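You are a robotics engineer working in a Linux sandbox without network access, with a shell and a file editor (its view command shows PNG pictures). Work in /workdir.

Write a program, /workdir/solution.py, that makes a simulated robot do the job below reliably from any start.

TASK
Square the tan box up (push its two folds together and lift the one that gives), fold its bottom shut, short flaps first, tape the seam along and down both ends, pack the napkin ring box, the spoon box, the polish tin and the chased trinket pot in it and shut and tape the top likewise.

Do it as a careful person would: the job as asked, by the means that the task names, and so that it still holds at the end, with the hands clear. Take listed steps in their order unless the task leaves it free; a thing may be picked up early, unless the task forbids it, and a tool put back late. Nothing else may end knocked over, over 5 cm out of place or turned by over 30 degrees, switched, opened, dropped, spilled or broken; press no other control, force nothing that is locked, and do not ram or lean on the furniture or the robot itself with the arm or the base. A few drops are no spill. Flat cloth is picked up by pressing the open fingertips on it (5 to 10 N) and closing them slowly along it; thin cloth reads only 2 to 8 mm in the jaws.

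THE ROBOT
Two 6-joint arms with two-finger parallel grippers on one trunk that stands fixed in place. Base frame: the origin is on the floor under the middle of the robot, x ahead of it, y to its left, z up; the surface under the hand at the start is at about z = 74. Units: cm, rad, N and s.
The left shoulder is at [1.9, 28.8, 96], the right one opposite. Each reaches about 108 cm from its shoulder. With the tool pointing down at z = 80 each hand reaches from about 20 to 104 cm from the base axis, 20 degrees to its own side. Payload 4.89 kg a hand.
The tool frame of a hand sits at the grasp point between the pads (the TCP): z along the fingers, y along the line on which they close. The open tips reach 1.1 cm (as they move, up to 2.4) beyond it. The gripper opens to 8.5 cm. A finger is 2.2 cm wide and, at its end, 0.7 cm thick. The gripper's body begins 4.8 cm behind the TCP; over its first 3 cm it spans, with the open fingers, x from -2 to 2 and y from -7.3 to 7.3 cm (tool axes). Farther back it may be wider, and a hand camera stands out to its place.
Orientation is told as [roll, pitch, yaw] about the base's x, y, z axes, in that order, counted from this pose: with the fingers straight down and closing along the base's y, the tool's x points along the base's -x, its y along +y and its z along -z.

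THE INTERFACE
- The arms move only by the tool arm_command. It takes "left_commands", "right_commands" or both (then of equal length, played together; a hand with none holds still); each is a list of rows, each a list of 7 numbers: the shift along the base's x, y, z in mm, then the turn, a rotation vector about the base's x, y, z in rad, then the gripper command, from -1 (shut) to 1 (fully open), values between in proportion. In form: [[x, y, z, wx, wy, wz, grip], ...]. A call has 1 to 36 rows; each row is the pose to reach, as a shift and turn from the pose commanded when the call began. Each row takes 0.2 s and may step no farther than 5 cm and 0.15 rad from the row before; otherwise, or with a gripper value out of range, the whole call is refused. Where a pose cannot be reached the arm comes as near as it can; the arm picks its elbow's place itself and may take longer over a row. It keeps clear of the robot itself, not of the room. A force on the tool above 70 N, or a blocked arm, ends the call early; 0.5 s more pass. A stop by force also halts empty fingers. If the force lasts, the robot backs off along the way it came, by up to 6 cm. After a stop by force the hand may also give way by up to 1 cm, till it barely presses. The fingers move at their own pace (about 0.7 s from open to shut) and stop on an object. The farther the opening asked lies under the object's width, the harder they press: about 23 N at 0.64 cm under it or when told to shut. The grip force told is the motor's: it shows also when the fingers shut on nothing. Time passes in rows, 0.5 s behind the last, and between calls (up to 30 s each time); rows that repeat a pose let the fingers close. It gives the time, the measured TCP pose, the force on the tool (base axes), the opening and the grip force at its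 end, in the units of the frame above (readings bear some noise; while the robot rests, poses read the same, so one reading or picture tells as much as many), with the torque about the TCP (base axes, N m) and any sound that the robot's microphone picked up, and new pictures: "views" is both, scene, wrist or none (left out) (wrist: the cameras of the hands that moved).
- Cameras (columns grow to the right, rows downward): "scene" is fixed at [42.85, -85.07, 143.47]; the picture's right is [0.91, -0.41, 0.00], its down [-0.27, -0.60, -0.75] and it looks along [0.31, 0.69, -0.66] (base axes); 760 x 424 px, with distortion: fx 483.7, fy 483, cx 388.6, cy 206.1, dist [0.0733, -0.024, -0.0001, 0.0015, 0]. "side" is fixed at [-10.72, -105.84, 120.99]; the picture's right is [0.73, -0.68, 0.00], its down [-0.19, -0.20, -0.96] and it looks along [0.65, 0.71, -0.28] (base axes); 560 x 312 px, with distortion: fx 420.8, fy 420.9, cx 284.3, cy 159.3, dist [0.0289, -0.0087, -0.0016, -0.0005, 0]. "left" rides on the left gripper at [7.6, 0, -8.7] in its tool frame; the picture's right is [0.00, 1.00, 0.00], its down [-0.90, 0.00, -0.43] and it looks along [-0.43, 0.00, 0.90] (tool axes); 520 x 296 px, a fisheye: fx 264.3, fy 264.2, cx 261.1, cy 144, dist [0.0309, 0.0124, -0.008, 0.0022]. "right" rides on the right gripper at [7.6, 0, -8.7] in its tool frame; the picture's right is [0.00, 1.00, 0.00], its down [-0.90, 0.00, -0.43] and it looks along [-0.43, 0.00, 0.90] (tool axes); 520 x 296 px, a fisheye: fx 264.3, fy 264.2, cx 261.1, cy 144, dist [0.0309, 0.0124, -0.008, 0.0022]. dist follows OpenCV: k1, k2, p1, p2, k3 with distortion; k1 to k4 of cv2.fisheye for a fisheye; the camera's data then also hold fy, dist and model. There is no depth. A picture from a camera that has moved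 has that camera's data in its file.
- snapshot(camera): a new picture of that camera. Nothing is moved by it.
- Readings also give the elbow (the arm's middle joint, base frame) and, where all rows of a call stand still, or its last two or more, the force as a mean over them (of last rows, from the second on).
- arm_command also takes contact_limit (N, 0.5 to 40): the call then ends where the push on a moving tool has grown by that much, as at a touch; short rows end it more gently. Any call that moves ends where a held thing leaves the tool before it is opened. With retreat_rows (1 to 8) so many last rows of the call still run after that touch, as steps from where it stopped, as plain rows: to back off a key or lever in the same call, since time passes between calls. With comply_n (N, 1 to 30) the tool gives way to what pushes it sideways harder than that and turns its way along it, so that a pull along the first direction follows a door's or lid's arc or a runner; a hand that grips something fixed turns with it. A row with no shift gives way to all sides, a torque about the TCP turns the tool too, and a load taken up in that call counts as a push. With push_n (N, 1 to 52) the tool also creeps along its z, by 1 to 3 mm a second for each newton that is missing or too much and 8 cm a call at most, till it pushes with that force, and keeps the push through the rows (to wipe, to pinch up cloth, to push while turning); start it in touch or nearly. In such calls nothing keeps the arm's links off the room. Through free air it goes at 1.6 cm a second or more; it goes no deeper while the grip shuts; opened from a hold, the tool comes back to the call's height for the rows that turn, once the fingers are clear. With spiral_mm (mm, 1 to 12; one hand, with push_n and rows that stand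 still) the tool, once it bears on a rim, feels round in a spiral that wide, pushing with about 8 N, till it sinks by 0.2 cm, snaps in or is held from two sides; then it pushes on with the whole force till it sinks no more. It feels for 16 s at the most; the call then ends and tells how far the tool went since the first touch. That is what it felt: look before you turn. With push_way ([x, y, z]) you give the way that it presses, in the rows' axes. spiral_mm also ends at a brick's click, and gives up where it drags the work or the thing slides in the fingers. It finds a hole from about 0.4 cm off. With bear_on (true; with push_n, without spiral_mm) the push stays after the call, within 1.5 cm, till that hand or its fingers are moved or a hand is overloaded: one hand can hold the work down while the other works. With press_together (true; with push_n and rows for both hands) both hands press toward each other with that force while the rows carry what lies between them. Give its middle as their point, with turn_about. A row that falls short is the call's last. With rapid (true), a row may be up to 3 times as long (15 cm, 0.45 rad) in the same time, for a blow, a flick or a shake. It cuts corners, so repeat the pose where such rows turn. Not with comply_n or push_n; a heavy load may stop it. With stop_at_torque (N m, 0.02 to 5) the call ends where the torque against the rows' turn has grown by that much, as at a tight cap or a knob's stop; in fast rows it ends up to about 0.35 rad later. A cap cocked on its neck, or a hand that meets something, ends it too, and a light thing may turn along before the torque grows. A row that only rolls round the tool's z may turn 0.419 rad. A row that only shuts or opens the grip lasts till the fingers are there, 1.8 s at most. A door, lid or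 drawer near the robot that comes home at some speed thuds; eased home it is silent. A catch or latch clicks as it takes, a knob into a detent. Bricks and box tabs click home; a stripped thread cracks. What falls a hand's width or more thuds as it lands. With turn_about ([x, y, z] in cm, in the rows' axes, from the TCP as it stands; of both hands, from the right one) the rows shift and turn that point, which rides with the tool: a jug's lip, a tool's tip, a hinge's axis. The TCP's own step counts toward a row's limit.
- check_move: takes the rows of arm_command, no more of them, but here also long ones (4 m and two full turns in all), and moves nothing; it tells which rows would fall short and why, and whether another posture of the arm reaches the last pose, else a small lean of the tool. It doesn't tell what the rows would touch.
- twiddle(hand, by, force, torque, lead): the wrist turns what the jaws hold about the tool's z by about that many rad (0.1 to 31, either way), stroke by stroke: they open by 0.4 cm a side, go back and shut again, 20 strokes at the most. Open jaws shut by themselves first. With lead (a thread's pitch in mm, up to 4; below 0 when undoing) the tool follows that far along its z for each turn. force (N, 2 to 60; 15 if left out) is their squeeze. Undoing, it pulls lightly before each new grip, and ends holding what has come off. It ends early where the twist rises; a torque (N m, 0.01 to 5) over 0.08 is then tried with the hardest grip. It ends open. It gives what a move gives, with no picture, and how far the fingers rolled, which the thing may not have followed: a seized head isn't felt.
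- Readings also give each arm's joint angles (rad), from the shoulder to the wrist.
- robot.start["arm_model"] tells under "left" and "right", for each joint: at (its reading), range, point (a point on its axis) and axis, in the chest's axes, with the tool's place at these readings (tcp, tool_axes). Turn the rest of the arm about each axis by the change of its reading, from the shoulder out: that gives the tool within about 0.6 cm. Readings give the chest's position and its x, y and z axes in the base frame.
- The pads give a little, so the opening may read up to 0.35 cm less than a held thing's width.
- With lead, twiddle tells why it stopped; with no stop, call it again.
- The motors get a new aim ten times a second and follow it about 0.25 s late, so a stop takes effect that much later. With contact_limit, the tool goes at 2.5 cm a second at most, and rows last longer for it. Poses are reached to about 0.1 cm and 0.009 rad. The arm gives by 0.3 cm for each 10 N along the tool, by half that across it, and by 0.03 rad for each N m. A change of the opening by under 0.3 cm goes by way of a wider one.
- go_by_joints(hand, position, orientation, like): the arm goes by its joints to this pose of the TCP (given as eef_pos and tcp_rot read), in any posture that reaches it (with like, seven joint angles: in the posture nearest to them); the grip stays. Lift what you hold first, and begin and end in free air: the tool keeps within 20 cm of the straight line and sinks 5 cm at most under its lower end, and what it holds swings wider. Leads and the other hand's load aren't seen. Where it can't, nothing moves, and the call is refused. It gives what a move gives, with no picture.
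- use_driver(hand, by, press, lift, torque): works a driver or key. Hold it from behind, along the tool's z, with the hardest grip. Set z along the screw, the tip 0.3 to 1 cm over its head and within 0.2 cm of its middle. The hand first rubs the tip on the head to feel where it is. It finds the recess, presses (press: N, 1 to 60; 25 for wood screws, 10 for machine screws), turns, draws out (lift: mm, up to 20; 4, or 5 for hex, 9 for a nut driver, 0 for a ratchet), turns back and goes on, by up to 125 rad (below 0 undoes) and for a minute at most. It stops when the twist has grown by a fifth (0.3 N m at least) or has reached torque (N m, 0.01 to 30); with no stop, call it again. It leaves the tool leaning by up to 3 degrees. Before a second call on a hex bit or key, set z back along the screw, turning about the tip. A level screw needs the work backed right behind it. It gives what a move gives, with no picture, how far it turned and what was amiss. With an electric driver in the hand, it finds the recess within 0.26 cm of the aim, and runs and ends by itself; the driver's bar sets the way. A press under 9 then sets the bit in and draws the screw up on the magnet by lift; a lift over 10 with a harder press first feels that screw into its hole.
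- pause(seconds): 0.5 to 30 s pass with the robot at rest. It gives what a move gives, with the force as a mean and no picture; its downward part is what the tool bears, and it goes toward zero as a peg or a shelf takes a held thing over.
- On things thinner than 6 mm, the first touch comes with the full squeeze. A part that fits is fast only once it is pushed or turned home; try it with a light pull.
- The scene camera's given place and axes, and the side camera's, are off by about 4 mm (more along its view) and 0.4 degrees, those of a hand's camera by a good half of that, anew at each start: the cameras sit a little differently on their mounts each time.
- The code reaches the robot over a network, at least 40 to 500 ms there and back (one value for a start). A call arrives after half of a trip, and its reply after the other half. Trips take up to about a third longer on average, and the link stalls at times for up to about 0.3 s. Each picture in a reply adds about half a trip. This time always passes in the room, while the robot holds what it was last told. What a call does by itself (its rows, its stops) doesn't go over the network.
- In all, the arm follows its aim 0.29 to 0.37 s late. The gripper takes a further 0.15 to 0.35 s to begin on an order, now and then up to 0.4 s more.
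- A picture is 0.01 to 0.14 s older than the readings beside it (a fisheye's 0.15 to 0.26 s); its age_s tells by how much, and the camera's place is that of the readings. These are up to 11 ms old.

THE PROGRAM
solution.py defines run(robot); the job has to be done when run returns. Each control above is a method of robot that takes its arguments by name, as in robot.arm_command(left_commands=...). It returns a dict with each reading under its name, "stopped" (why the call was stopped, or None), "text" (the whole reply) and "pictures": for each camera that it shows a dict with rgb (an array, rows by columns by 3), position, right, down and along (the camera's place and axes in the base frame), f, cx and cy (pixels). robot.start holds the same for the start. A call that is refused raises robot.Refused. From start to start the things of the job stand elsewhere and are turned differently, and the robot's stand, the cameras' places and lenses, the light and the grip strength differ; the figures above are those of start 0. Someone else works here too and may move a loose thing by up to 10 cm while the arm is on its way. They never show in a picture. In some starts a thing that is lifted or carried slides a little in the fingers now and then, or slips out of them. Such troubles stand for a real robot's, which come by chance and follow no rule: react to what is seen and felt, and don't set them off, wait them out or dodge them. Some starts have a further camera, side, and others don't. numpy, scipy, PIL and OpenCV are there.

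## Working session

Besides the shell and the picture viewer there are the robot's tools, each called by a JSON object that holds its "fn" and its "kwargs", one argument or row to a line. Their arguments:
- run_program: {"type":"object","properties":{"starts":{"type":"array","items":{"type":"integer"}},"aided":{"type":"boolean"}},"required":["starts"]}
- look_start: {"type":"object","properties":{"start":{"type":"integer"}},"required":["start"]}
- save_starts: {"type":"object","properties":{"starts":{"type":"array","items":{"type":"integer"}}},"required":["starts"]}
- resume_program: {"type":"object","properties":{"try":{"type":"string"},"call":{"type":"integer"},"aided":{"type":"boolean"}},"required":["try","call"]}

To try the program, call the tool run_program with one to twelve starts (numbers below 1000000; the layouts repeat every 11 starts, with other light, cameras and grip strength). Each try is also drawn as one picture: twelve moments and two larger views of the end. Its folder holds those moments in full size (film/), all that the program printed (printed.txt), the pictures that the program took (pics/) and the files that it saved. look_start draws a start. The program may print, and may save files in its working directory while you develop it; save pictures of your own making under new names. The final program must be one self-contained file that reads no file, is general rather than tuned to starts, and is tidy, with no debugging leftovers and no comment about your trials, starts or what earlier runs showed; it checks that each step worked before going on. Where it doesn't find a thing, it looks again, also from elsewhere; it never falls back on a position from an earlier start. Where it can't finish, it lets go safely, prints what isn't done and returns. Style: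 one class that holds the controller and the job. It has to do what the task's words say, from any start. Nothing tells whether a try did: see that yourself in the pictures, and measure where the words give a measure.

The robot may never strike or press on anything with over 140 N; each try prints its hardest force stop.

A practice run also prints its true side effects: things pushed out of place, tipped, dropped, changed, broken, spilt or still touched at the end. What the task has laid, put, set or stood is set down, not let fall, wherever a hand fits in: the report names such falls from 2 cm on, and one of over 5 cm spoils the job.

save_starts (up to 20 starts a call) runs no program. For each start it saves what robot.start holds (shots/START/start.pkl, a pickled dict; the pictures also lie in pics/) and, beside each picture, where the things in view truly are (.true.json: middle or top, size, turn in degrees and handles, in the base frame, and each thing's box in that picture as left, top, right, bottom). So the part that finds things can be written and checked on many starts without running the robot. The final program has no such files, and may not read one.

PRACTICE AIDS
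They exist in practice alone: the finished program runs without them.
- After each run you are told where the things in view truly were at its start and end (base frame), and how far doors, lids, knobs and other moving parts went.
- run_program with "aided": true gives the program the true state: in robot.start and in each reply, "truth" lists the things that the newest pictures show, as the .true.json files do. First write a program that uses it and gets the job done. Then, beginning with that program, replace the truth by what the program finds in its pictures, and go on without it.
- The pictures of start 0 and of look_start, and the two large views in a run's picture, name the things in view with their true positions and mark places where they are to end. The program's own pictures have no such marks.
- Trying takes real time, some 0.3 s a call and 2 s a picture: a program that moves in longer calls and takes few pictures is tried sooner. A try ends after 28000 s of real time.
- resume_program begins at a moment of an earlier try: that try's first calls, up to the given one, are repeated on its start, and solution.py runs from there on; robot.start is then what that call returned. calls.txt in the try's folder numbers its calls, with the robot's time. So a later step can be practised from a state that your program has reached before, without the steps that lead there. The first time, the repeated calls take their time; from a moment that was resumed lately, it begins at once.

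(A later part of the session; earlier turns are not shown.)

```bash
cd /workdir && cat dev/ed.py dev/inj.py dev/cover.py dev/off.py dev/dry.py dev/build.py dev/sum.py
```

```text
def rep(path,*pairs):
    path='/workdir/'+path; s=open(path).read()
    for a,b in zip(pairs[::2],pairs[1::2]):
        assert s.count(a)==1,(s.count(a),a); s=s.replace(a,b)
    open(path,'w').write(s)
def method(name,text,path='src/b_job.py'):
    import re
    path='/workdir/'+path; s=open(path).read(); ind='    ' if 'b_job' in path else ''
    m=re.search(r'^%sdef %s\(.*?(?=^%s(def |# |@)|^def |^class |\Z)'%(ind,name,ind),s,re.S|re.M); assert m,name
    old=m.group(0); tail=old[len(old.rstrip('\n')):]
    open(path,'w').write(s[:m.start()]+(text.strip('\n')+tail if text.strip() else '')+s[m.end():])
B='src/b_job.py'; A='src/a_head.py'

# ---- emulated troubles (practice only) ----
def claim():
    for i in range(99):
        try: os.mkdir(f'/tmp/inj/{i}'); return i
        except FileExistsError: pass
_travel=Dev.travel; _carry=Dev.carry_gun; _init=Dev.__init__
def init(s,robot):
    _init(s,robot); s.inj=dict(PLAN[claim()%len(PLAN)]); log('!!! PLAN',s.inj)
def travel(s,way,**k):
    name=s.held.get(LEFT)
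    if name in s.inj and where().endswith('pack/travel'):
        along,across,tilt=s.inj.pop(name); high=shifted(s.aim[LEFT],Z*(s.ceiling()-s.aim[LEFT].at[2])); end=shifted(way[LEFT],Z*(s.ceiling()-way[LEFT].at[2]))
        f,_=sweep(LEFT,high,end); y=s.place[BOX][1]+along; p=shifted(f((high.at[1]-y)/(high.at[1]-end.at[1]) if along<30 else 0),X*across)
        if tilt: p=Pose(p.at-Z*10,turn(Y,tilt)@p.axes,0)
        s.move({LEFT:high},{LEFT:p},step=3.5); s.move({LEFT:p._replace(gap=7)},hold=3); s.move({LEFT:p},hold=3); log('!!! DROPPED',name); s.check_hold()
    _travel(s,way,**k)
def carry(s,goal):
    key=('out' if goal.at[2]>TABLE+12 else 'back')+('B' if s.rim==HIGH_RIM else 'T')
    if key in s.inj:
        how=s.inj.pop(key); _carry(s,s.upright_gun(point(s.bench-Y*38))); p=s.aim[RIGHT]
        s.move({RIGHT:p._replace(gap=3 if how=='slide' else 8)},hold=4)
        if how!='slide': s.move({RIGHT:shifted(p,-p.axes[:,2]*9,8)},hold=5); p=s.aim[RIGHT]._replace(gap=0)
        s.move({RIGHT:p},hold=3); log('!!! GUN',how); s.check_hold()
    _carry(s,goal)
Dev.travel,Dev.carry_gun,Dev.__init__=travel,carry,init
import sys,time; sys.path.insert(0,'/workdir/dev')
from off import *
class Stop(Exception): pass
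def mk(run='042_start13',step=13):
    j=Packer.__new__(Packer); j.__dict__.update(pickle.load(open(f'/workdir/runs/{run}/state{step}.pkl','rb'))[1])
    def travel(*a,**k): raise Stop
    j.travel=travel; return j
def how(j,name,place):
    j.note(name,place); sol=j.obstacles(name)
    if clearance(j.standing([skin(item_parts(name),2.)],place)[0],sol)<-0.05: return ' '
    if j.choose_grip(name,j.place[name],sol,False): return 'g'
    try: j.slide(name)
    except Stop: return 's'
    except RuntimeError: return 'X'
if __name__=='__main__':
    j=mk(); t=time.time()
    for name in BERTH:
        print(name)
        for ac in (4.7,2.4,0,-2.4,-4.7):
            print('  |  '.join(''.join(how(j,name,j.in_box(ac,al,yaw)) for al in ((8.2,5,2,-2,-5,-8.2) if name in ROUND else (4.6,0,-4.6))) for yaw in ([0] if name in ROUND else (90,65,115))),flush=True)
        j.note(name,j.in_box(*BERTH[name])); j.packed.append(name); print(time.time()-t)
import sys,pickle,glob; sys.path[:0]=['/workdir/dev']
G={}; exec(open('/workdir/src/a_head.py').read()+open('/workdir/src/b_job.py').read(),G); globals().update({k:v for k,v in G.items() if k[0]!='_'})
np.set_printoptions(precision=2,suppress=True,linewidth=200)
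def load(*fs):
    """a Packer with the state at some saved views, the views, their images and the truth"""
    j=Packer.__new__(Packer); j.wood={}; j.place={}; j.shape={}; V=[]; I=[]; T={}; P={}
    j.measured=lambda h:P[h]
    for f in fs:
        f=glob.glob('/workdir/runs/'+f+'*.pkl')[0]; d=pickle.load(open(f,'rb')); h=f[:-4].split('_')[-1]
        j.robot=type('R',(),{'snapshot':staticmethod(lambda camera:d['r'])}); P[h]=Pose(*d['pose']); j.wood[h]=d['wood']; j.rim=d['rim']; j.packed=d['packed']
        V.append(j.view(h)); I.append(np.uint8(straightened(d['r']['pictures'][h])[0][...,::-1]).copy()); T.update({t['name']:t for t in d['r'].get('truth') or []})
    for n,p in d['place'].items(): j.note(n,p)
    return j,V,I,T
def draw(im,v,parts,col=(0,255,255)): cv2.drawContours(im,cv2.findContours(outline(v,parts),cv2.RETR_LIST,cv2.CHAIN_APPROX_NONE)[0],-1,col,1)
import sys,glob,pickle,inspect,time; sys.path[:0]=['/workdir']
import lib, numpy as np
G={}; exec(open('/workdir/src/a_head.py').read()+open('/workdir/src/b_job.py').read(),G); globals().update({k:v for k,v in G.items() if k[0]!='_'})
stack=lambda:[f.function for f in inspect.stack(0) if f.function[0]!='<']
class Fake:
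    class Refused(Exception): pass
    def __init__(s,k):
        s.k=k; s.start=pickle.load(open(f'/workdir/shots/{k}/start.pkl','rb')); s.r=dict(s.start,stopped=None,text=''); s.t=0; s.seen=set()
    def snapshot(s,camera): return pickle.load(open(glob.glob(f'/workdir/runs/022_start{s.k}/v*survey_{camera}.pkl')[0],'rb'))
    def arm_command(s,contact_limit=None,**c):
        P={h:s.job.measured(h) for h in SIDE}; st=stack(); n=len(list(c.values())[0]); s.t+=n*.2+.8; worst={}
        solids={k:faces(v) for k,v in s.job.shape.items() if k in(LEAFLET,GUN,*SIZE) and k not in s.job.held.values()}
        for i in range(n):
            Q=dict(P)
            for h in SIDE:
                if h+'_commands' in c: r=np.array(c[h+'_commands'][i]); Q[h]=Pose(P[h].at+r[:3]/10,Rotation.from_rotvec(r[3:6]).as_matrix()@P[h].axes,(r[6]+1)*4.25)
            cl=lib.clear(Q)
            for h in SIDE:
                for k,v in solids.items():
                    if not({'set_down','take_gun','put_gun_back','slide'}&set(st) or 'pick' in st[3:5] and 'travel' not in st or st[3] in('put_aside','pack')) or k==LEAFLET: cl[h[0]+'~'+k[:4]]=clearance(carried([hand_skin(round(Q[h].gap,1))],Q[h])[0],v)+1.3
            for k,v in cl.items():
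                if v<worst.get(k,(99,))[0]: worst[k]=v,Q
        for k,(v,q) in worst.items():
            w='/'.join(f for f in st[3:8][::-1] if f not in('attempt','run','<module>'))
            if v<(.03 if 'lim' in k else 6 if k=='arms' else 1.5) and (k,w) not in s.seen: s.seen.add((k,w)); print(f'   WARN {k} {v:.2f} {w}',*[q[h].at.round(0) for h in SIDE if k[0]==h[0] or k=='arms'],*[arm_joints(h,q[h]).round(2) for h in SIDE if k==h[0]+'lim'])
        for h,p in Q.items():
            g=p.gap
            if g<.1 and (h in s.job.held or 'pick' in st or 'take_gun' in st): g=4 if h==LEFT else 2.2
            s.r=dict(s.r,**{h+'_eef_pos':p.at,h+'_tcp_rot':Rotation.from_matrix(p.axes@DOWN).as_euler('xyz'),h+'_finger_gap':g})
        return s.r
class Dry(Packer):
    def move(s,*w,**k):
        r=super().move(*w,**k); return r or (k.get('touch')==2.5)
    def force(s,h):
        f=stack()[1:3]
        return np.array([0,10.*SIDE[h],0]) if 'carry_box' in f else Z*next(x.frame.f_locals.get('force',20) for x in inspect.stack(0) if x.function in('bear','fold_flaps')) if {'bear','fold_flaps'}&set(f) else -4*Z if 'roll' not in f else (lambda L:L['normal']*L['force']-4*Z)(inspect.stack(0)[1].frame.f_locals)
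    def look(s,*h): return super().look(*h) if s.bench is None else []
    def see_grip(s,g): return True
    def see_box(s,v): return True
    def see_gun(s,v): return super().see_gun(v) if v else True
    def see_item(s,n,v,in_box=None): return super().see_item(n,v) if v else True
    def see_flat_carton(s,v):
        if v: return super().see_flat_carton(v)
        s.nf=getattr(s,'nf',0)+1
        if s.nf>1: s.note(BOX,[*s.bench,2])
        return True
    def park(s,n): p=s.place[n]; t=time.time(); super().park(n); print('  park',n,p.round(0),'->',s.place[n].round(0),s.item_grip,'%.1fs'%(time.time()-t))
    def slide(s,n): p=s.place[n]; t=time.time(); super().slide(n); print('  slide',n,p.round(0),'->',s.place[n].round(0),'%.1fs'%(time.time()-t))
    def check_tape(s):
        try: super().check_tape()
        except IndexError: pass
    def attempt(s,f): f()
for k in map(int,sys.argv[1:]):
    r=Fake(k); r.job=j=Dry(r); print('start',k); j.run(); print('  bench',j.bench,'leaflet',j.place.get(LEAFLET),j.place[NAPKIN],'time',round(r.t))
"""build.py [final] | [stop] | [stop run step]"""
import sys,pickle,glob
a=sys.argv[1:]; s=open('/workdir/src/a_head.py').read()+open('/workdir/src/b_job.py').read()
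if a[:1]!=['final']:
    stop=int(a[0]) if a else 99; st=None; first=0
    if len(a)>1:
        first=int(a[2]); st=glob.glob(f'/workdir/runs/{a[1]}*/state{first}.pkl')[0]; print('resume',st,'call',pickle.load(open(st,'rb'))[0])
    s+=open('/workdir/src/c_dev.py').read()+f'STOP,FIRST,STATE={stop},{first},{st!r}\nLOST,CALL={(a[3],int(a[4])) if a[3:] else (None,0)}\n'
open('/workdir/solution.py','w').write(s)
"""anomalies in the logs of some runs"""
import sys,re,glob,numpy as np
for pat in sys.argv[1:]:
  for d in sorted(glob.glob(f'/workdir/runs/{pat}*')):
    L=open(d+'/log.txt').read().split('\n'); out=[]; last=''
    steps=[(int(m[1]),int(m[2])) for l in L if (m:=re.match(r'=== step (\d+).*call (\d+)',l))]
    for l in L:
        if m:=re.match(r'(\d+) \[',l): last=m[1]
        if m:=re.match(r'   SEE (.*?) \[(.*?)\] c=(\S+)(?: TRUE \[(.*?)\] ?(\S*) ?(\S*))?',l):
            p=np.array(m[2].split(),float); c=float(m[3]); e=0
            if m[4]: e=np.hypot(*(p[:2]-np.array(m[4].replace(',',' ').split(),float)[:2]))
            if c<{'tan box':.88,'leaflet':.5}.get(m[1],.6) or 14>e>(1.5 if int(last)<4 else 1) or e>16: out.append(f'{last} SEE {m[1][:6]} {p.round(1)[:4]} c={c} err={e:.1f} '+(f'tilt {m[6]}' if m[1]!='tan box' else ''))
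        elif '!!!' in l or 'False' in l: out.append(l[:120])
        elif re.match(r'\d',l):
            F=[np.linalg.norm(np.array(f.split(),float)) for f in re.findall(r'F\[(.*?)\]',l)]
            t=re.sub(r'heard: (rip(, )?)+|heard: snap','',l)
            if max(F,default=0)>(45 if 'open_carton' in l else 33) or re.search('heard|leant|short by|blocked|left the tool',t) or 'stopped' in t and 'set_down' not in t: out.append(re.sub(r'the force on the tool changed.*','TOUCH',re.sub(r' +',' ',l))[:170])
    print(d[14:],'steps',' '.join(f'{a}:{c-b}' for (a,b),(_,c) in zip(steps,steps[1:]+[(0,int(last))])))
    for o in out: print('    ',o)
```

```bash
cd /workdir && diff dev/src_041/b_job.py src/b_job.py | head -400; grep -n BERTH dev/src_041/a_head.py
```

```text
15c15
<         self.table = None
---
>         self.table = np.ones(GRID.shape[:2], np.uint8)
79c79
<             rows = rows[int(re.search(r"row (\d+)", stopped).group(1)) - 1:]
---
>             rows = self.rows(rows[int(re.search(r"row (\d+)", stopped).group(1)) - 1:], step, spin)
91a92,95
>     def lifted(self, way):
>         """The way, taken up to the ceiling."""
>         return {hand: within_reach(hand, shifted(pose, Z * max(self.ceiling() - pose.at[2], 0))) for hand, pose in way.items()}
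> 
94,101c98
<         def lifted(hand, pose):
<             high = shifted(pose, Z * max(self.ceiling() - pose.at[2], 0))
<             inward = unit(np.array([6, 42 * SIDE[hand], high.at[2]]) - high.at)
<             nearer = (shifted(high, inward * back) for back in range(0, 20, 2))
<             return next((choice for choice in nearer if reaches(hand, choice)), high)
< 
<         self.move({hand: lifted(hand, self.aim[hand]) for hand in way},
<                   {hand: lifted(hand, pose) for hand, pose in way.items()}, way, **options)
---
>         self.move(self.lifted({hand: self.aim[hand] for hand in way}), self.lifted(way), way, **options)
132c129
<             spots = level(0)[40:100:2, 70:250:2]
---
>             spots = grid_at(0)[40:100:2, 70:250:2]
173a171
>             self.lost.discard(name)
177,180c175,185
<         roll = blob(self.proofs(views, "orange", GUN), 5, 6, 9)
<         guesses = [[*(roll - (turn(Z, yaw) @ GUN_ROLL)[:2]), yaw] for yaw in range(-180, 180, 20)]
<         return self.match(GUN, self.proofs(views, "blue", GUN), lambda place: lying_gun(gun_blue(), place),
<                           guesses, [1, 1, 5])
---
>         """Finds the gun; after a fall it may rest on its roll."""
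>         hub = blob(self.proofs(views, "orange", GUN), 5, 6, 9)
>         fallen = GUN in self.lost or (GUN in self.place and self.place[GUN][3])
>         guesses = [[*(hub - lying_gun([GUN_ROLL], [0, 0, yaw, roll])[0][:2]), yaw, roll]
>                    for yaw in range(-180, 180, 20) for roll in ((0, ON_ROLL) if fallen else (0,))]
>         return self.match(GUN, self.proofs(views, "blue", GUN), partial(self.gun_face, views[0]), guesses, [1, 1, 5, 0])
> 
>     def gun_face(self, view, place):
>         """The blue parts of the gun that face a camera."""
>         handle, hub, plate = lying_gun(gun_blue() + [GUN_ROLL], place)
>         return [handle, hub] if (view.eye - hub[0]) @ (hub.mean(axis=0) - plate) > 0 else [handle]
223,224c228,229
<             room = placed([block((-7.3, 7.3), (-10.9, 10.9), (FLOOR, 6))], self.place[BOX])
<             proofs = [(view, proof * outline(view, room)) for view, proof in proofs]
---
>             room = placed([block((-7.3, 7.3), (-10.9, 10.9), (FLOOR, 6 if name == POT else 9))], self.place[BOX])
>             proofs = [(view, np.where(outline(view, room), proof, np.float32(-1))) for view, proof in proofs]
226c231
<         spot = blob(proofs, 0.75 * height, length / 2 - 0.4, length / 2 + 1.5)
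---
>         spot = blob(proofs, 0.75 * height, length / 2 - 0.4, length / 2 + 1.5, self.table)
229c234
<                           [1, 1, 0 if name in ROUND else 12], 0.4 if in_box else 0.55)
---
>                           [1, 1, 0 if name in ROUND else 12], 0.35 if in_box else 0.55)
257c262
<         """Whether the left hand sees an item in the box from above."""
---
>         """Whether the left hand sees an item in the box from above. The pot is whatever gleams beside the others."""
260,262c265
<         for other in self.packed:
<             self.see_item(other, views, True)
<         return self.see_item(name, views, True)
---
>         return {item: self.see_item(item, views, True) for item in sorted([name, *self.packed], key=POT.__eq__)}[name]
289c292
<         bare = np.max([sample(view, np.maximum(seen, view.colours["card"] * view.free), level(0))
---
>         bare = np.max([sample(view, np.maximum(seen, view.colours["card"] * view.free), grid_at(0))
310,312c313,320
<     def way_out(self, place, pose):
<         """The shift that takes the hand away from an item: back along the fingers, or up out of the box."""
<         return Z * PLUNGE if self.inside(place) else -pose.axes[:, 2] * APPROACH
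---
>     def approach(self, place, pose):
>         """The poses that lead to one at an item's place: along the fingers, or upright down the middle of the box."""
>         if not self.inside(place):
>             return [shifted(pose, -pose.axes[:, 2] * APPROACH * part) for part in (1, 0.6, 0.3, 0)]
>         across, along, _ = turn(Z, self.place[BOX][2]).T
>         upright = turn(along, np.degrees(np.arctan2(pose.axes[:, 2] @ across, -pose.axes[2, 2]))) @ pose.axes
>         middle = Pose(pose.at - across * ((pose.at - point(self.place[BOX])) @ across), upright, pose.gap)
>         return [shifted(middle, Z * PLUNGE), shifted(middle, Z * 5.5), shifted(pose, Z * 3.5), pose]
321,327c329,331
<     def hand_room(self, place, pose, solids):
<         """The room around the left hand as it comes to a pose at an item's place; below 0 if there is none."""
<         poses = [shifted(pose, self.way_out(place, pose) * part) for part in (0, 0.4, 1)]
<         if not reaches(LEFT, *poses, shifted(pose, Z * 3)):
<             return -1.0
<         points = np.vstack([carried([hand_skin(round(pose.gap, 1))], each)[0] for each in poses] + [forearm_end(LEFT, pose)])
<         return min(clearance(points, solids), 4 * (points[:, 2].min() - TABLE))
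---
>     def follow(self, poses, shut=False, **options):
>         """Takes the left hand through some poses."""
>         return self.move(*({LEFT: pose._replace(gap=0) if shut else pose} for pose in poses), **options)
334a339
>             lengthwise = [yaw for yaw in yaws if abs(sin(place[2] + yaw - self.place[BOX][2])) > 0.8]
336c341
<             grips, rooms = product(yaws, range(-24, 33, 8), range(-20, 21, 4), shifts), [0.6, 0.1]
---
>             grips, rooms = product(lengthwise, range(-24, 33, 8), range(-24, 25, 4), shifts), [0.4, 0.0, -0.3]
342c347
<             joints = arm_joints(LEFT, self.grip_pose(name, place, *grip))
---
>             joints = arm_joints(LEFT, paths[grip][-1])
345,347c350,352
<         room = lru_cache(None)(lambda grip: self.hand_room(place, self.grip_pose(name, place, *grip), solids))
<         grips = sorted(grips, key=cost)
<         return next((grip for least in rooms for grip in grips if room(grip) > least), None)
---
>         paths = {grip: self.approach(place, self.grip_pose(name, place, *grip)) for grip in grips}
>         return next((grip for least, grip in product(rooms, sorted(paths, key=cost))
>                      if has_room(LEFT, paths[grip], solids, least)), None)
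349,350c354,355
<     def slide(self, name):
<         """Slides an item that cannot be gripped toward free room, under the shut fingertips."""
---
>     def choose_slide(self, name):
>         """A pose of the shut fingertips on top of an item, and a shift that takes it toward free room."""
354,355c359,360
<             goal, steps = self.place[BOX][:2], (2, 3.5, 5)
<             leans = product(self.place[BOX][2] + np.array([-90, 90]), (0, -15, 15, 30), range(-24, 25, 8))
---
>             goal, steps, rooms = self.place[BOX][:2], (2, 3.5, 5), (0.1, -0.4)
>             leans = product(self.place[BOX][2] + np.array([-90, 90]), (0, -15, 15, 30), range(-24, 25, 4))
357,359c362,363
<             goal, steps = np.array([78, 26]), (4, 8)
<             leans = product(range(-180, 180, 30), (0, -25, 25, -50, 50), [0])
<         shifts = [turn(Z, yaw) @ X * step for yaw in range(0, 360, 30) for step in steps]
---
>             goal, steps, rooms = np.array([78, 26]), (4, 8), (0.1,)
>             leans = product(range(-180, 180, 30), (0, -10, 10, -25, 25, -50, 50), [0])
361,377c365,393
<         spots = self.standing([block(np.array([0, -0.45, 0.45]) * (length - width), [0], [height])], place)[0]
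<         for shift, spot, lean in product(sorted(shifts, key=lambda each: np.linalg.norm((place + each)[:2] - goal)), spots,
<                                          sorted(leans, key=lambda each: np.hypot(*each[1:]))):
<             start = touching(facing(*lean), 0, spot - unit(shift) * width / 6)
<             end = shifted(start, shift)
<             if (clearance(self.standing([rim], place + shift)[0], solids) > 0.3
<                     and min(self.hand_room(place, pose, solids) for pose in (start, end)) > 0.1):
<                 break
<         else:
<             raise RuntimeError(f"there is no way to take the {name}")
<         self.travel({LEFT: shifted(start, self.way_out(place, start))}, hold=1)
<         self.move({LEFT: shifted(start, Z)}, {LEFT: shifted(start, -Z * 0.8)}, step=0.4, touch=4)
<         self.bear([LEFT], 6)
<         self.move({LEFT: shifted(self.aim[LEFT], shift)}, step=0.4, touch=15)
<         self.move({LEFT: shifted(self.aim[LEFT], Z * 1.5)}, {LEFT: shifted(end, self.way_out(place, end))}, step=1.5)
<         self.note(name, place + shift)
<         self.see_item(name, self.look(LEFT), self.inside(place))
---
>         shifts = [turn(Z, yaw) @ X * step for yaw in range(0, 360, 15) for step in steps]
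>         shifts = [shift for shift in shifts if clearance(self.standing([rim], place + shift)[0], solids) > 0.1]
>         shifts.sort(key=lambda shift: np.linalg.norm((place + shift)[:2] - goal))
>         spine = self.standing([block(np.array([0, -0.45, 0.45]) * (length - width), [0], [height])], place)[0]
>         leans = sorted(leans, key=lambda lean: np.hypot(*lean[1:]))
>         for least, shift, lead, spot, lean in product(rooms, shifts[:12:2], (-0.15, 0.1, 0.3),
>                                                       spine[:1 if name in ROUND else 3], leans):
>             start = touching(facing(*lean), 0, spot + unit(shift) * lead * width)
>             if has_room(LEFT, self.approach(place, shifted(start, shift)) + self.approach(place, start), solids, least):
>                 return start, shift
>         raise RuntimeError(f"there is no way to take the {name}")
> 
>     def slide(self, name):
>         """Slides an item that cannot be gripped, under the shut fingertips."""
>         place = self.place[name]
>         start, shift = self.choose_slide(name)
>         entry, *path = self.approach(place, start)
>         self.travel({LEFT: entry}, hold=1)
>         self.follow([*path[:-1], shifted(start, Z), shifted(start, -Z * 0.8)], step=0.4, spin=3, touch=4)
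>         if self.aim[LEFT].at[2] < start.at[2] + 6:
>             self.bear([LEFT], 6)
>             self.follow([shifted(self.aim[LEFT], shift)], step=0.4, touch=15)
>             self.note(name, place + shift)
>         self.withdraw(place)
>         self.find_item(name)
> 
>     def withdraw(self, place):
>         """Takes the left hand away from an item's place."""
>         self.follow(self.approach(place, shifted(self.aim[LEFT], Z * 0.4))[::-1], step=1, spin=5)
380a397
>         seen_afar = None
389,392c406,408
<             planned = self.grip_pose(name, place, *grip)
<             away = self.way_out(place, planned)
<             self.travel({LEFT: shifted(planned, away)}, hold=2)
<             if not self.see_item(name, self.look(LEFT), self.inside(place)):
---
>             path = self.approach(place, self.grip_pose(name, place, *grip))
>             self.travel({LEFT: path[0]}, hold=2)
>             if not self.see_item(name, self.look(LEFT), self.inside(place)) and place is not seen_afar:
393a410
>                 seen_afar = self.place[name]
397c414
<             if np.linalg.norm(pose.at - planned.at) > 1.8 or abs(self.place[name][2] - place[2]) > 10:
---
>             if np.linalg.norm(pose.at - path[-1].at) > 1.8 or abs(self.place[name][2] - place[2]) > 10:
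399,406c416,423
<             if self.inside(place):
<                 pose = planned
<             else:
<                 self.move({LEFT: shifted(pose, away * 0.6)})
<             if self.move({LEFT: pose}, step=0.5, touch=6):
<                 pose = shifted(self.aim[LEFT], Z * 0.3)
<             if pose.at[2] < planned.at[2] + (4 if self.inside(place) else 1):
<                 self.move({LEFT: pose._replace(gap=0)}, hold=2)
---
>             if not self.inside(place):
>                 path = self.approach(place, pose)
>                 self.follow(path[1:2])
>             if self.follow(path[1:], step=0.5, spin=3, touch=6):
>                 self.follow([shifted(self.aim[LEFT], Z * 0.3)])
>             pose = self.aim[LEFT]
>             if pose.at[2] < path[-1].at[2] + (4 if self.inside(place) else 1):
>                 self.follow([pose._replace(gap=0)], hold=2)
409c426
<                     self.move({LEFT: shifted(pose, Z * 2, 0)}, step=1)
---
>                     self.follow(path[2::-1] if self.inside(place) else [shifted(pose, Z * 2)], shut=True, step=1, spin=5)
411,412c428,429
<                 self.move({LEFT: pose}, hold=1)
<             self.move({LEFT: shifted(planned, away)}, step=2)
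---
>                 self.follow([pose], hold=1)
>             self.withdraw(place)
477c494
<                   if self.hand_room(place, self.grip_pose(name, place, *self.item_grip), solids) > 0.8)
---
>                   if has_room(LEFT, self.approach(place, self.grip_pose(name, place, *self.item_grip)), solids, 0.8))
483c500
<         self.move({LEFT: shifted(self.aim[LEFT], self.way_out(place, pose))}, step=2.5)
---
>         self.withdraw(place)
726,730c743,747
<         grip = fit(proofs, shape, [self.grip], steps)
<         sound = contrast(proofs, shape(grip)) > 0.6 and np.all(abs(grip - GUN_GRIP) < (2, 1, 1, 20))
<         if sound:
<             self.grip = grip
<         return sound
---
>         grip = fit(proofs, shape, [self.grip - (slid, 0, 0, 0) for slid in (0, 3, 6)], steps)
>         if contrast(proofs, shape(grip)) < 0.6:
>             return False
>         self.grip = grip
>         return np.all(abs(grip - GUN_GRIP) < (2, 1, 1, 20))
772,782d788
<     def reseat_gun(self):
<         """Stands the upright gun on its roller and slides the fingers down its handle to the roll."""
<         if self.force(RIGHT)[2] < -2.5:
<             self.move({RIGHT: self.gun_above(self.aim[RIGHT], -2)}, step=0.5, touch=3)
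<         loose = self.aim[RIGHT]._replace(gap=3.2)
<         self.move({RIGHT: loose}, hold=1)
<         self.move({RIGHT: self.gun_above(loose, -1.5)}, step=0.5, touch=6)
<         self.move({RIGHT: shifted(self.aim[RIGHT], Z * 0.5)}, {RIGHT: shifted(self.aim[RIGHT], Z * 0.5, 0)}, hold=3)
<         self.check_hold()
<         self.grip = np.r_[GUN_GRIP[0], self.grip[1:]]
< 
795c801
<         self.move({RIGHT: shifted(self.aim[RIGHT], Z * 8)}, step=2.5)
---
>         self.move({RIGHT: shifted(self.aim[RIGHT], Z * 10)}, step=2.5, hold=2)
798,800c804,814
<         if RIGHT not in self.held:
<             self.take_gun()
<         self.put_gun_back()
---
>         """Lays the gun back where it was found, and anew if it has slid in the fingers on the way."""
>         for _ in range(3):
>             if RIGHT not in self.held:
>                 self.take_gun()
>             self.put_gun_back()
>             if not self.see_gun(self.look(RIGHT)):
>                 self.find_gun()
>             off = self.place[GUN] - self.gun_home
>             if np.hypot(*off[:2]) < 2.5 and cos(off[2]) > cos(10):
>                 return
>         raise RuntimeError("the tape gun is not back in its place")
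839,846c853,856
<         for _ in range(3):
<             self.move({RIGHT: self.upright_gun(start - along * 2)}, step=2, hold=3)
<             weight = self.force(RIGHT)
<             if weight[2] < -2 and self.see_grip([0.4, 0.2, 0, 3]):
<                 break
<             self.reseat_gun()
<         else:
<             raise RuntimeError("the tape gun sits askew in the fingers")
---
>         self.move({RIGHT: self.upright_gun(start - along * 2)}, step=2, hold=3)
>         weight = self.force(RIGHT)
>         if not self.see_grip([0.4, 0.2, 0, 3]) or weight[2] > -2:
>             raise RuntimeError("the tape gun has slid in the fingers")
975d984
<             self.lost.remove(name)
59:BERTH = {TIN: (2.6, 7.4, 90), POT: (-3.4, -7.6, -90), SPOON: (3.0, -2.5, -90), NAPKIN: (-4.1, 0.9, 90)}
```

```bash
cd /workdir && grep -A42 "=== step 13" runs/041_start0/log.txt | cut -c1-200; nproc
```

```text
=== step 13 pack the polish tin (call 202) 18:07:57
203 [504] pack/pick/travel l [70.2 18.3 85.5] F[0 0 0] g7.4
   SEE polish tin [73.35 17.56  0.  ] c=0.86 TRUE [73.1, 17.5, 75.5] 70.0 0
205 [506] pack/pick l [71.1 18.1 81.8] F[-1  0  1] g7.4
206 [509] pack/pick l [72.9 17.7 76.7] F[ 0 -1  0] g7.4
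207 [511] pack/pick l [72.9 17.7 76.7] F[0 0 0] g5.4
208 [512] pack/pick l [72.9 17.7 78.7] F[ 0  0 -1] g5.4
209 [514] pack/travel l [ 72.9  17.8 100.2] F[1 0 0] g0.0 stopped in row 9 (left hand): the held thing left the tool; the commanded pose is now the measured one
!!! TROUBLE the polish tin slipped out of the fingers
210 [516] back_off l [ 71.6  18.1 104. ] F[0 0 1] g0.0
211 [520] back_off/travel l [ 51.8  15.9 119. ] F[0 1 0] g8.5 r [ 52.  -42.  119.2] F[1 1 0] g8.5
212 [522] take_stock/find_box/travel l [ 60.5  11.4 117.5] F[0 0 0] g8.5 r [ 60.5 -25.3 117.5] F[0 0 0] g8.5
   SEE tan box [73.34 -6.95  0.29  0.    3.56  2.93  3.22 -0.37] c=0.88 TRUE [73.05 -7.05 79.7 ] 0.0 leftW=90 rightW=90
215 [526] take_stock/find_item/look_into_box/travel l [ 73.   -6.6 102.6] F[0 0 1] g8.5
   SEE polish tin [ 45. -95.   0.] c=0.00 TRUE [74.9, 12.1, 75.5] 30.0 0
217 [531] take_stock/find_item/travel l [ 52.1  16.1 119. ] F[0 0 0] g8.5
   SEE polish tin [74.95 12.04  0.  ] c=0.87 TRUE [74.9, 12.1, 75.5] 30.0 0
=== step 13 pack the polish tin (call 218) 18:08:27
219 [535] pack/pick/travel l [71.9 13.9 85.5] F[0 0 0] g7.5
   SEE polish tin [75.13 12.03  0.  ] c=0.89 TRUE [74.9, 12.1, 75.5] 30.0 0
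221 [536] pack/pick l [73.1 13.2 82. ] F[0 0 0] g7.5
222 [539] pack/pick l [74.9 12.1 76.7] F[-1  0 -1] g7.5
223 [541] pack/pick l [74.9 12.1 76.7] F[0 0 0] g5.3
224 [543] pack/pick l [74.9 12.1 78.8] F[0 1 0] g5.3
225 [549] pack/travel l [73.5  0.  98. ] F[ 0  0 -1] g5.3
227 [558] pack l [75.  -0.  81.7] F[1 1 0] g5.3
228 [562] pack/set_down l [75. -0. 78.] F[1 0 0] g5.3 stopped in row 18 (left hand): the force on the tool changed by as much as was asked; the commanded pose now lies on the row's line, as far along 
229 [564] pack/set_down l [74.9 -0.  78. ] F[0 0 0] g6.4
230 [568] pack l [73.2  0.1 84.5] F[ 0  0 -1] g6.4
231 [571] pack l [73.3  0.1 98.1] F[ 1  0 -1] g0.0
232 [577] pack/find_item/look_into_box/travel l [ 73.4  -6.4 102.4] F[0 0 0] g8.5
   SEE polish tin [75.46 -0.12  0.  ] c=0.82 TRUE [75.3, 0.0, 76.2] 152.0 0
234 [580] pack/find_box/travel l [ 60.3  11.3 117.5] F[0 0 0] g8.5 r [ 60.6 -25.2 117.5] F[0 0 0] g8.5
   SEE tan box [73.32 -6.96  0.33  0.    2.57  4.21  2.94  0.4 ] c=0.88 TRUE [73.05 -7.05 79.7 ] 0.0 leftW=90 rightW=90
=== step 14 pack the chased trinket pot (call 236) 18:09:17
237 [585] pack/pick/travel l [85.  24.1 85.6] F[0 0 0] g7.4
   SEE chased trinket pot [88.12 24.    0.  ] c=0.90 TRUE [87.9, 23.9, 75.9] -31.0 0
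239 [587] pack/pick l [85.9 24.  82. ] F[0 0 0] g7.4
240 [590] pack/pick l [87.5 23.9 76.9] F[1 0 0] g7.4
241 [592] pack/pick l [87.5 23.9 76.9] F[0 0 0] g5.3
242 [593] pack/pick l [87.5 23.9 78.9] F[ 0 -1 -1] g5.3
243 [598] pack/travel l [ 73.  -14.3  98.2] F[ 1  0 -1] g5.3
245 [608] pack l [ 71.3 -14.2  82. ] F[0 0 0] g5.3
246 [612] pack/set_down l [ 71.3 -14.1  78.2] F[-1  1  1] g5.3 stopped in row 18 (left hand): the force on the tool changed by as much as was asked; the commanded pose now lies on the row's line, as f
247 [614] pack/set_down l [ 71.3 -14.1  78.2] F[0 0 0] g6.4
248 [618] pack l [ 73.4 -14.3  84.7] F[0 0 0] g6.4
249 [621] pack l [ 73.3 -14.2  98.2] F[0 0 0] g0.0
250 [623] pack/find_item/look_into_box/travel l [ 73.2  -6.6 102.4] F[0 1 0] g8.5
   SEE polish tin [75.44 -0.18  0.  ] c=0.82 TRUE [75.3, 0.0, 76.2] 152.0 0
   SEE chased trinket pot [ 70.65 -14.18   0.  ] c=0.96 TRUE [70.5, -14.5, 76.6] -122.0 0
252 [626] pack/find_box/travel l [ 60.6  11.2 117.3] F[-1  0  0] g8.5 r [ 60.5 -25.3 117.5] F[0 0 0] g8.5
   SEE tan box [73.36 -6.94  0.15  0.    3.31  2.96  0.76 -0.02] c=0.88 TRUE [73.1  -7.05 79.7 ] 0.0 frontT=-1.5 leftW=90 rightW=90
=== step 15 pack the spoon box (call 254) 18:10:02
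255 [634] pack/pick/travel l [91.1 13.2 86.1] F[ 0  0 -1] g6.5
   SEE spoon box [ 92.11  11.71 120.83] c=0.90 TRUE [92.2, 11.7, 75.3] -59.0 0
257 [636] pack/pick l [91.7 12.5 82.5] F[0 0 1] g6.5
258 [639] pack/pick l [92.1 12.  77. ] F[0 0 0] g6.5
259 [641] pack/pick l [92.1 12.  77.1] F[0 0 0] g4.4
260 [642] pack/pick l [92.2 12.1 79. ] F[ 0  0 -2] g4.4
262 [651] pack/travel l [73.4 -9.5 98.2] F[ 0  0 -1] g4.4
2
```

```bash
cd /workdir && for d in runs/04[12]_start*; do echo $d $(grep -m1 "SEE tape gun" $d/log.txt); done; grep -n "SEE tape gun\|!!!" runs/042_start1[259]/log.txt runs/042_start2[13]/log.txt | cut -c1-170
```

```text
runs/041_start0 SEE tape gun [ 82.02 -71.93 19.64] c=0.83
runs/041_start4 SEE tape gun [ 73.72 -56.47 14.33] c=0.79
runs/041_start5 SEE tape gun [ 78.01 -56.26 18.72] c=0.79
runs/041_start6 SEE tape gun [ 73.27 -45.25 16.04] c=0.81
runs/041_start7 SEE tape gun [ 69.83 -46.7 9.1 ] c=0.84
runs/041_start8 SEE tape gun [ 76.58 -69.06 -0.83] c=0.81
runs/042_start11 SEE tape gun [ 81.39 -71.63 20.05] c=0.80
runs/042_start12 SEE tape gun [ 76.89 -60.68 3.2 ] c=0.78
runs/042_start13 SEE tape gun [ 74.36 -50.31 2.53] c=0.82
runs/042_start14 SEE tape gun [ 81.66 -56.23 36.88] c=0.83
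runs/042_start15 SEE tape gun [ 73.52 -55.82 15.31] c=0.79
runs/042_start16 SEE tape gun [ 78.5 -56.6 18.73] c=0.79
runs/042_start17 SEE tape gun [ 72.83 -45.35 15.32] c=0.79
runs/042_start18 SEE tape gun [ 69.99 -47.09 9.34] c=0.82
runs/042_start19 SEE tape gun [ 75.74 -69.38 -1.49] c=0.79
runs/042_start20 SEE tape gun [ 75.28 -56.87 10.05] c=0.80
runs/042_start21 SEE tape gun [ 74.85 -53.28 24.4 ] c=0.83
runs/042_start23 SEE tape gun [ 76.62 -60.8 3.09] c=0.77
runs/042_start12/log.txt:1:!!! PLAN {'backB': 'drop'}
runs/042_start12/log.txt:4:   SEE tape gun [ 76.89 -60.68   3.2 ] c=0.78 
runs/042_start12/log.txt:29:!!! TROUBLE the spoon box slipped out of the fingers
runs/042_start12/log.txt:129:   SEE tape gun [ 76.84 -60.84   3.04] c=0.92 TRUE [76.8, -60.8, 76.9] 4.0 0
runs/042_start12/log.txt:174:!!! GUN drop
runs/042_start12/log.txt:180:   SEE tape gun [ 85.9  -32.79 160.93] c=0.79 
runs/042_start12/log.txt:185:!!! TROUBLE a pose is out of reach
runs/042_start15/log.txt:1:!!! PLAN {'outB': 'slide', 'backB': 'slide', 'outT': 'slide'}
runs/042_start15/log.txt:4:   SEE tape gun [ 73.52 -55.82  15.31] c=0.79 
runs/042_start15/log.txt:106:   SEE tape gun [ 73.24 -55.86  15.08] c=0.91 TRUE [73.3, -56.0, 76.9] 16.0 0
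runs/042_start15/log.txt:114:!!! GUN slide
runs/042_start15/log.txt:115:!!! TROUBLE the tape gun slipped out of the fingers
runs/042_start15/log.txt:122:   SEE tape gun [  69.62   -3.14 -121.11] c=0.00 
runs/042_start15/log.txt:124:   SEE tape gun [  70.29   -4.03 -115.  ] c=0.00 TRUE [84.2, -32.7, 77.2] -178.0 90
runs/042_start15/log.txt:126:   SEE tape gun [  65.55   -1.38 -112.04] c=0.00 
runs/042_start15/log.txt:131:   SEE tape gun [  67.84   -2.48 -108.89] c=0.00 
runs/042_start15/log.txt:133:   SEE tape gun [  70.29   -4.03 -115.  ] c=0.00 TRUE [84.2, -32.7, 77.2] -178.0 90
runs/042_start15/log.txt:135:   SEE tape gun [  66.73   -2.42 -112.78] c=0.00 
runs/042_start15/log.txt:140:   SEE tape gun [  67.84   -2.48 -108.89] c=0.00 
runs/042_start15/log.txt:142:   SEE tape gun [  70.29   -4.03 -115.  ] c=0.00 TRUE [84.2, -32.7, 77.2] -178.0 90
runs/042_start15/log.txt:144:   SEE tape gun [  66.73   -2.92 -112.78] c=0.00 
runs/042_start15/log.txt:149:   SEE tape gun [  69.62   -3.14 -121.11] c=0.00 
runs/042_start15/log.txt:151:   SEE tape gun [  70.29   -4.03 -115.  ] c=0.00 TRUE [84.2, -32.7, 77.2] -178.0 90
runs/042_start15/log.txt:153:   SEE tape gun [  66.73   -2.92 -112.78] c=0.00 
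runs/042_start19/log.txt:1:!!! PLAN {'polish tin': (12.5, 0, 0)}
runs/042_start19/log.txt:4:   SEE tape gun [ 75.74 -69.38  -1.49] c=0.79 
runs/042_start19/log.txt:144:   SEE tape gun [ 76.4  -69.05   0.43] c=0.95 TRUE [76.2, -69.1, 76.9] 1.0 0
runs/042_start19/log.txt:192:   SEE tape gun [ 75.49 -69.24  -1.58] c=0.95 TRUE [75.2, -69.3, 76.9] -1.0 0
runs/042_start19/log.txt:234:!!! DROPPED polish tin
runs/042_start19/log.txt:235:!!! TROUBLE the polish tin slipped out of the fingers
runs/042_start19/log.txt:268:!!! TROUBLE the chased trinket pot slipped out of the fingers
runs/042_start19/log.txt:367:   SEE tape gun [ 75.47 -69.24  -1.7 ] c=0.94 TRUE [75.2, -69.3, 76.9] -1.0 0
runs/042_start19/log.txt:415:   SEE tape gun [ 75.58 -69.27  -1.46] c=0.95 TRUE [75.3, -69.4, 76.9] -1.0 0
runs/042_start21/log.txt:1:!!! PLAN {'outB': 'drop'}
runs/042_start21/log.txt:4:   SEE tape gun [ 74.85 -53.28  24.4 ] c=0.83 
runs/042_start21/log.txt:97:   SEE tape gun [ 73.83 -52.77  24.64] c=0.92 TRUE [74.2, -52.8, 76.9] 25.0 0
runs/042_start21/log.txt:106:!!! GUN drop
runs/042_start21/log.txt:107:!!! TROUBLE the tape gun slipped out of the fingers
runs/042_start21/log.txt:116:   SEE tape gun [ 82.54 -43.05 124.86] c=0.84 
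runs/042_start21/log.txt:123:   SEE tape gun [ 81.96 -42.99 125.23] c=0.91 TRUE [81.9, -42.6, 76.9] 126.0 0
runs/042_start21/log.txt:166:   SEE tape gun [ 74.56 -53.28  24.23] c=0.92 TRUE [74.9, -53.3, 76.9] 25.0 0
runs/042_start21/log.txt:304:   SEE tape gun [ 74.55 -53.23  23.89] c=0.92 TRUE [74.9, -53.3, 76.9] 25.0 0
runs/042_start21/log.txt:345:   SEE tape gun [ 74.32 -53.25  23.52] c=0.92 TRUE [74.8, -53.2, 76.9] 24.0 0
runs/042_start23/log.txt:1:!!! PLAN {'chased trinket pot': (-4, 0, 0), 'napkin ring box': (13, 0, 0)}
runs/042_start23/log.txt:4:   SEE tape gun [ 76.62 -60.8    3.09] c=0.77 
runs/042_start23/log.txt:116:   SEE tape gun [ 76.56 -60.79   3.45] c=0.93 TRUE [76.8, -60.8, 76.9] 4.0 0
runs/042_start23/log.txt:160:   SEE tape gun [ 76.5  -60.7    2.44] c=0.94 TRUE [76.6, -60.7, 76.9] 3.0 0
runs/042_start23/log.txt:219:!!! DROPPED chased trinket pot
runs/042_start23/log.txt:220:!!! TROUBLE the chased trinket pot slipped out of the fingers
runs/042_start23/log.txt:282:!!! TROUBLE a pose is out of reach
runs/042_start23/log.txt:346:   SEE tape gun [ 76.43 -60.73   2.38] c=0.94 TRUE [76.6, -60.7, 76.9] 3.0 0
runs/042_start23/log.txt:389:   SEE tape gun [ 76.39 -60.95   2.45] c=0.94 TRUE [76.6, -60.9, 76.9] 3.0 0
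```

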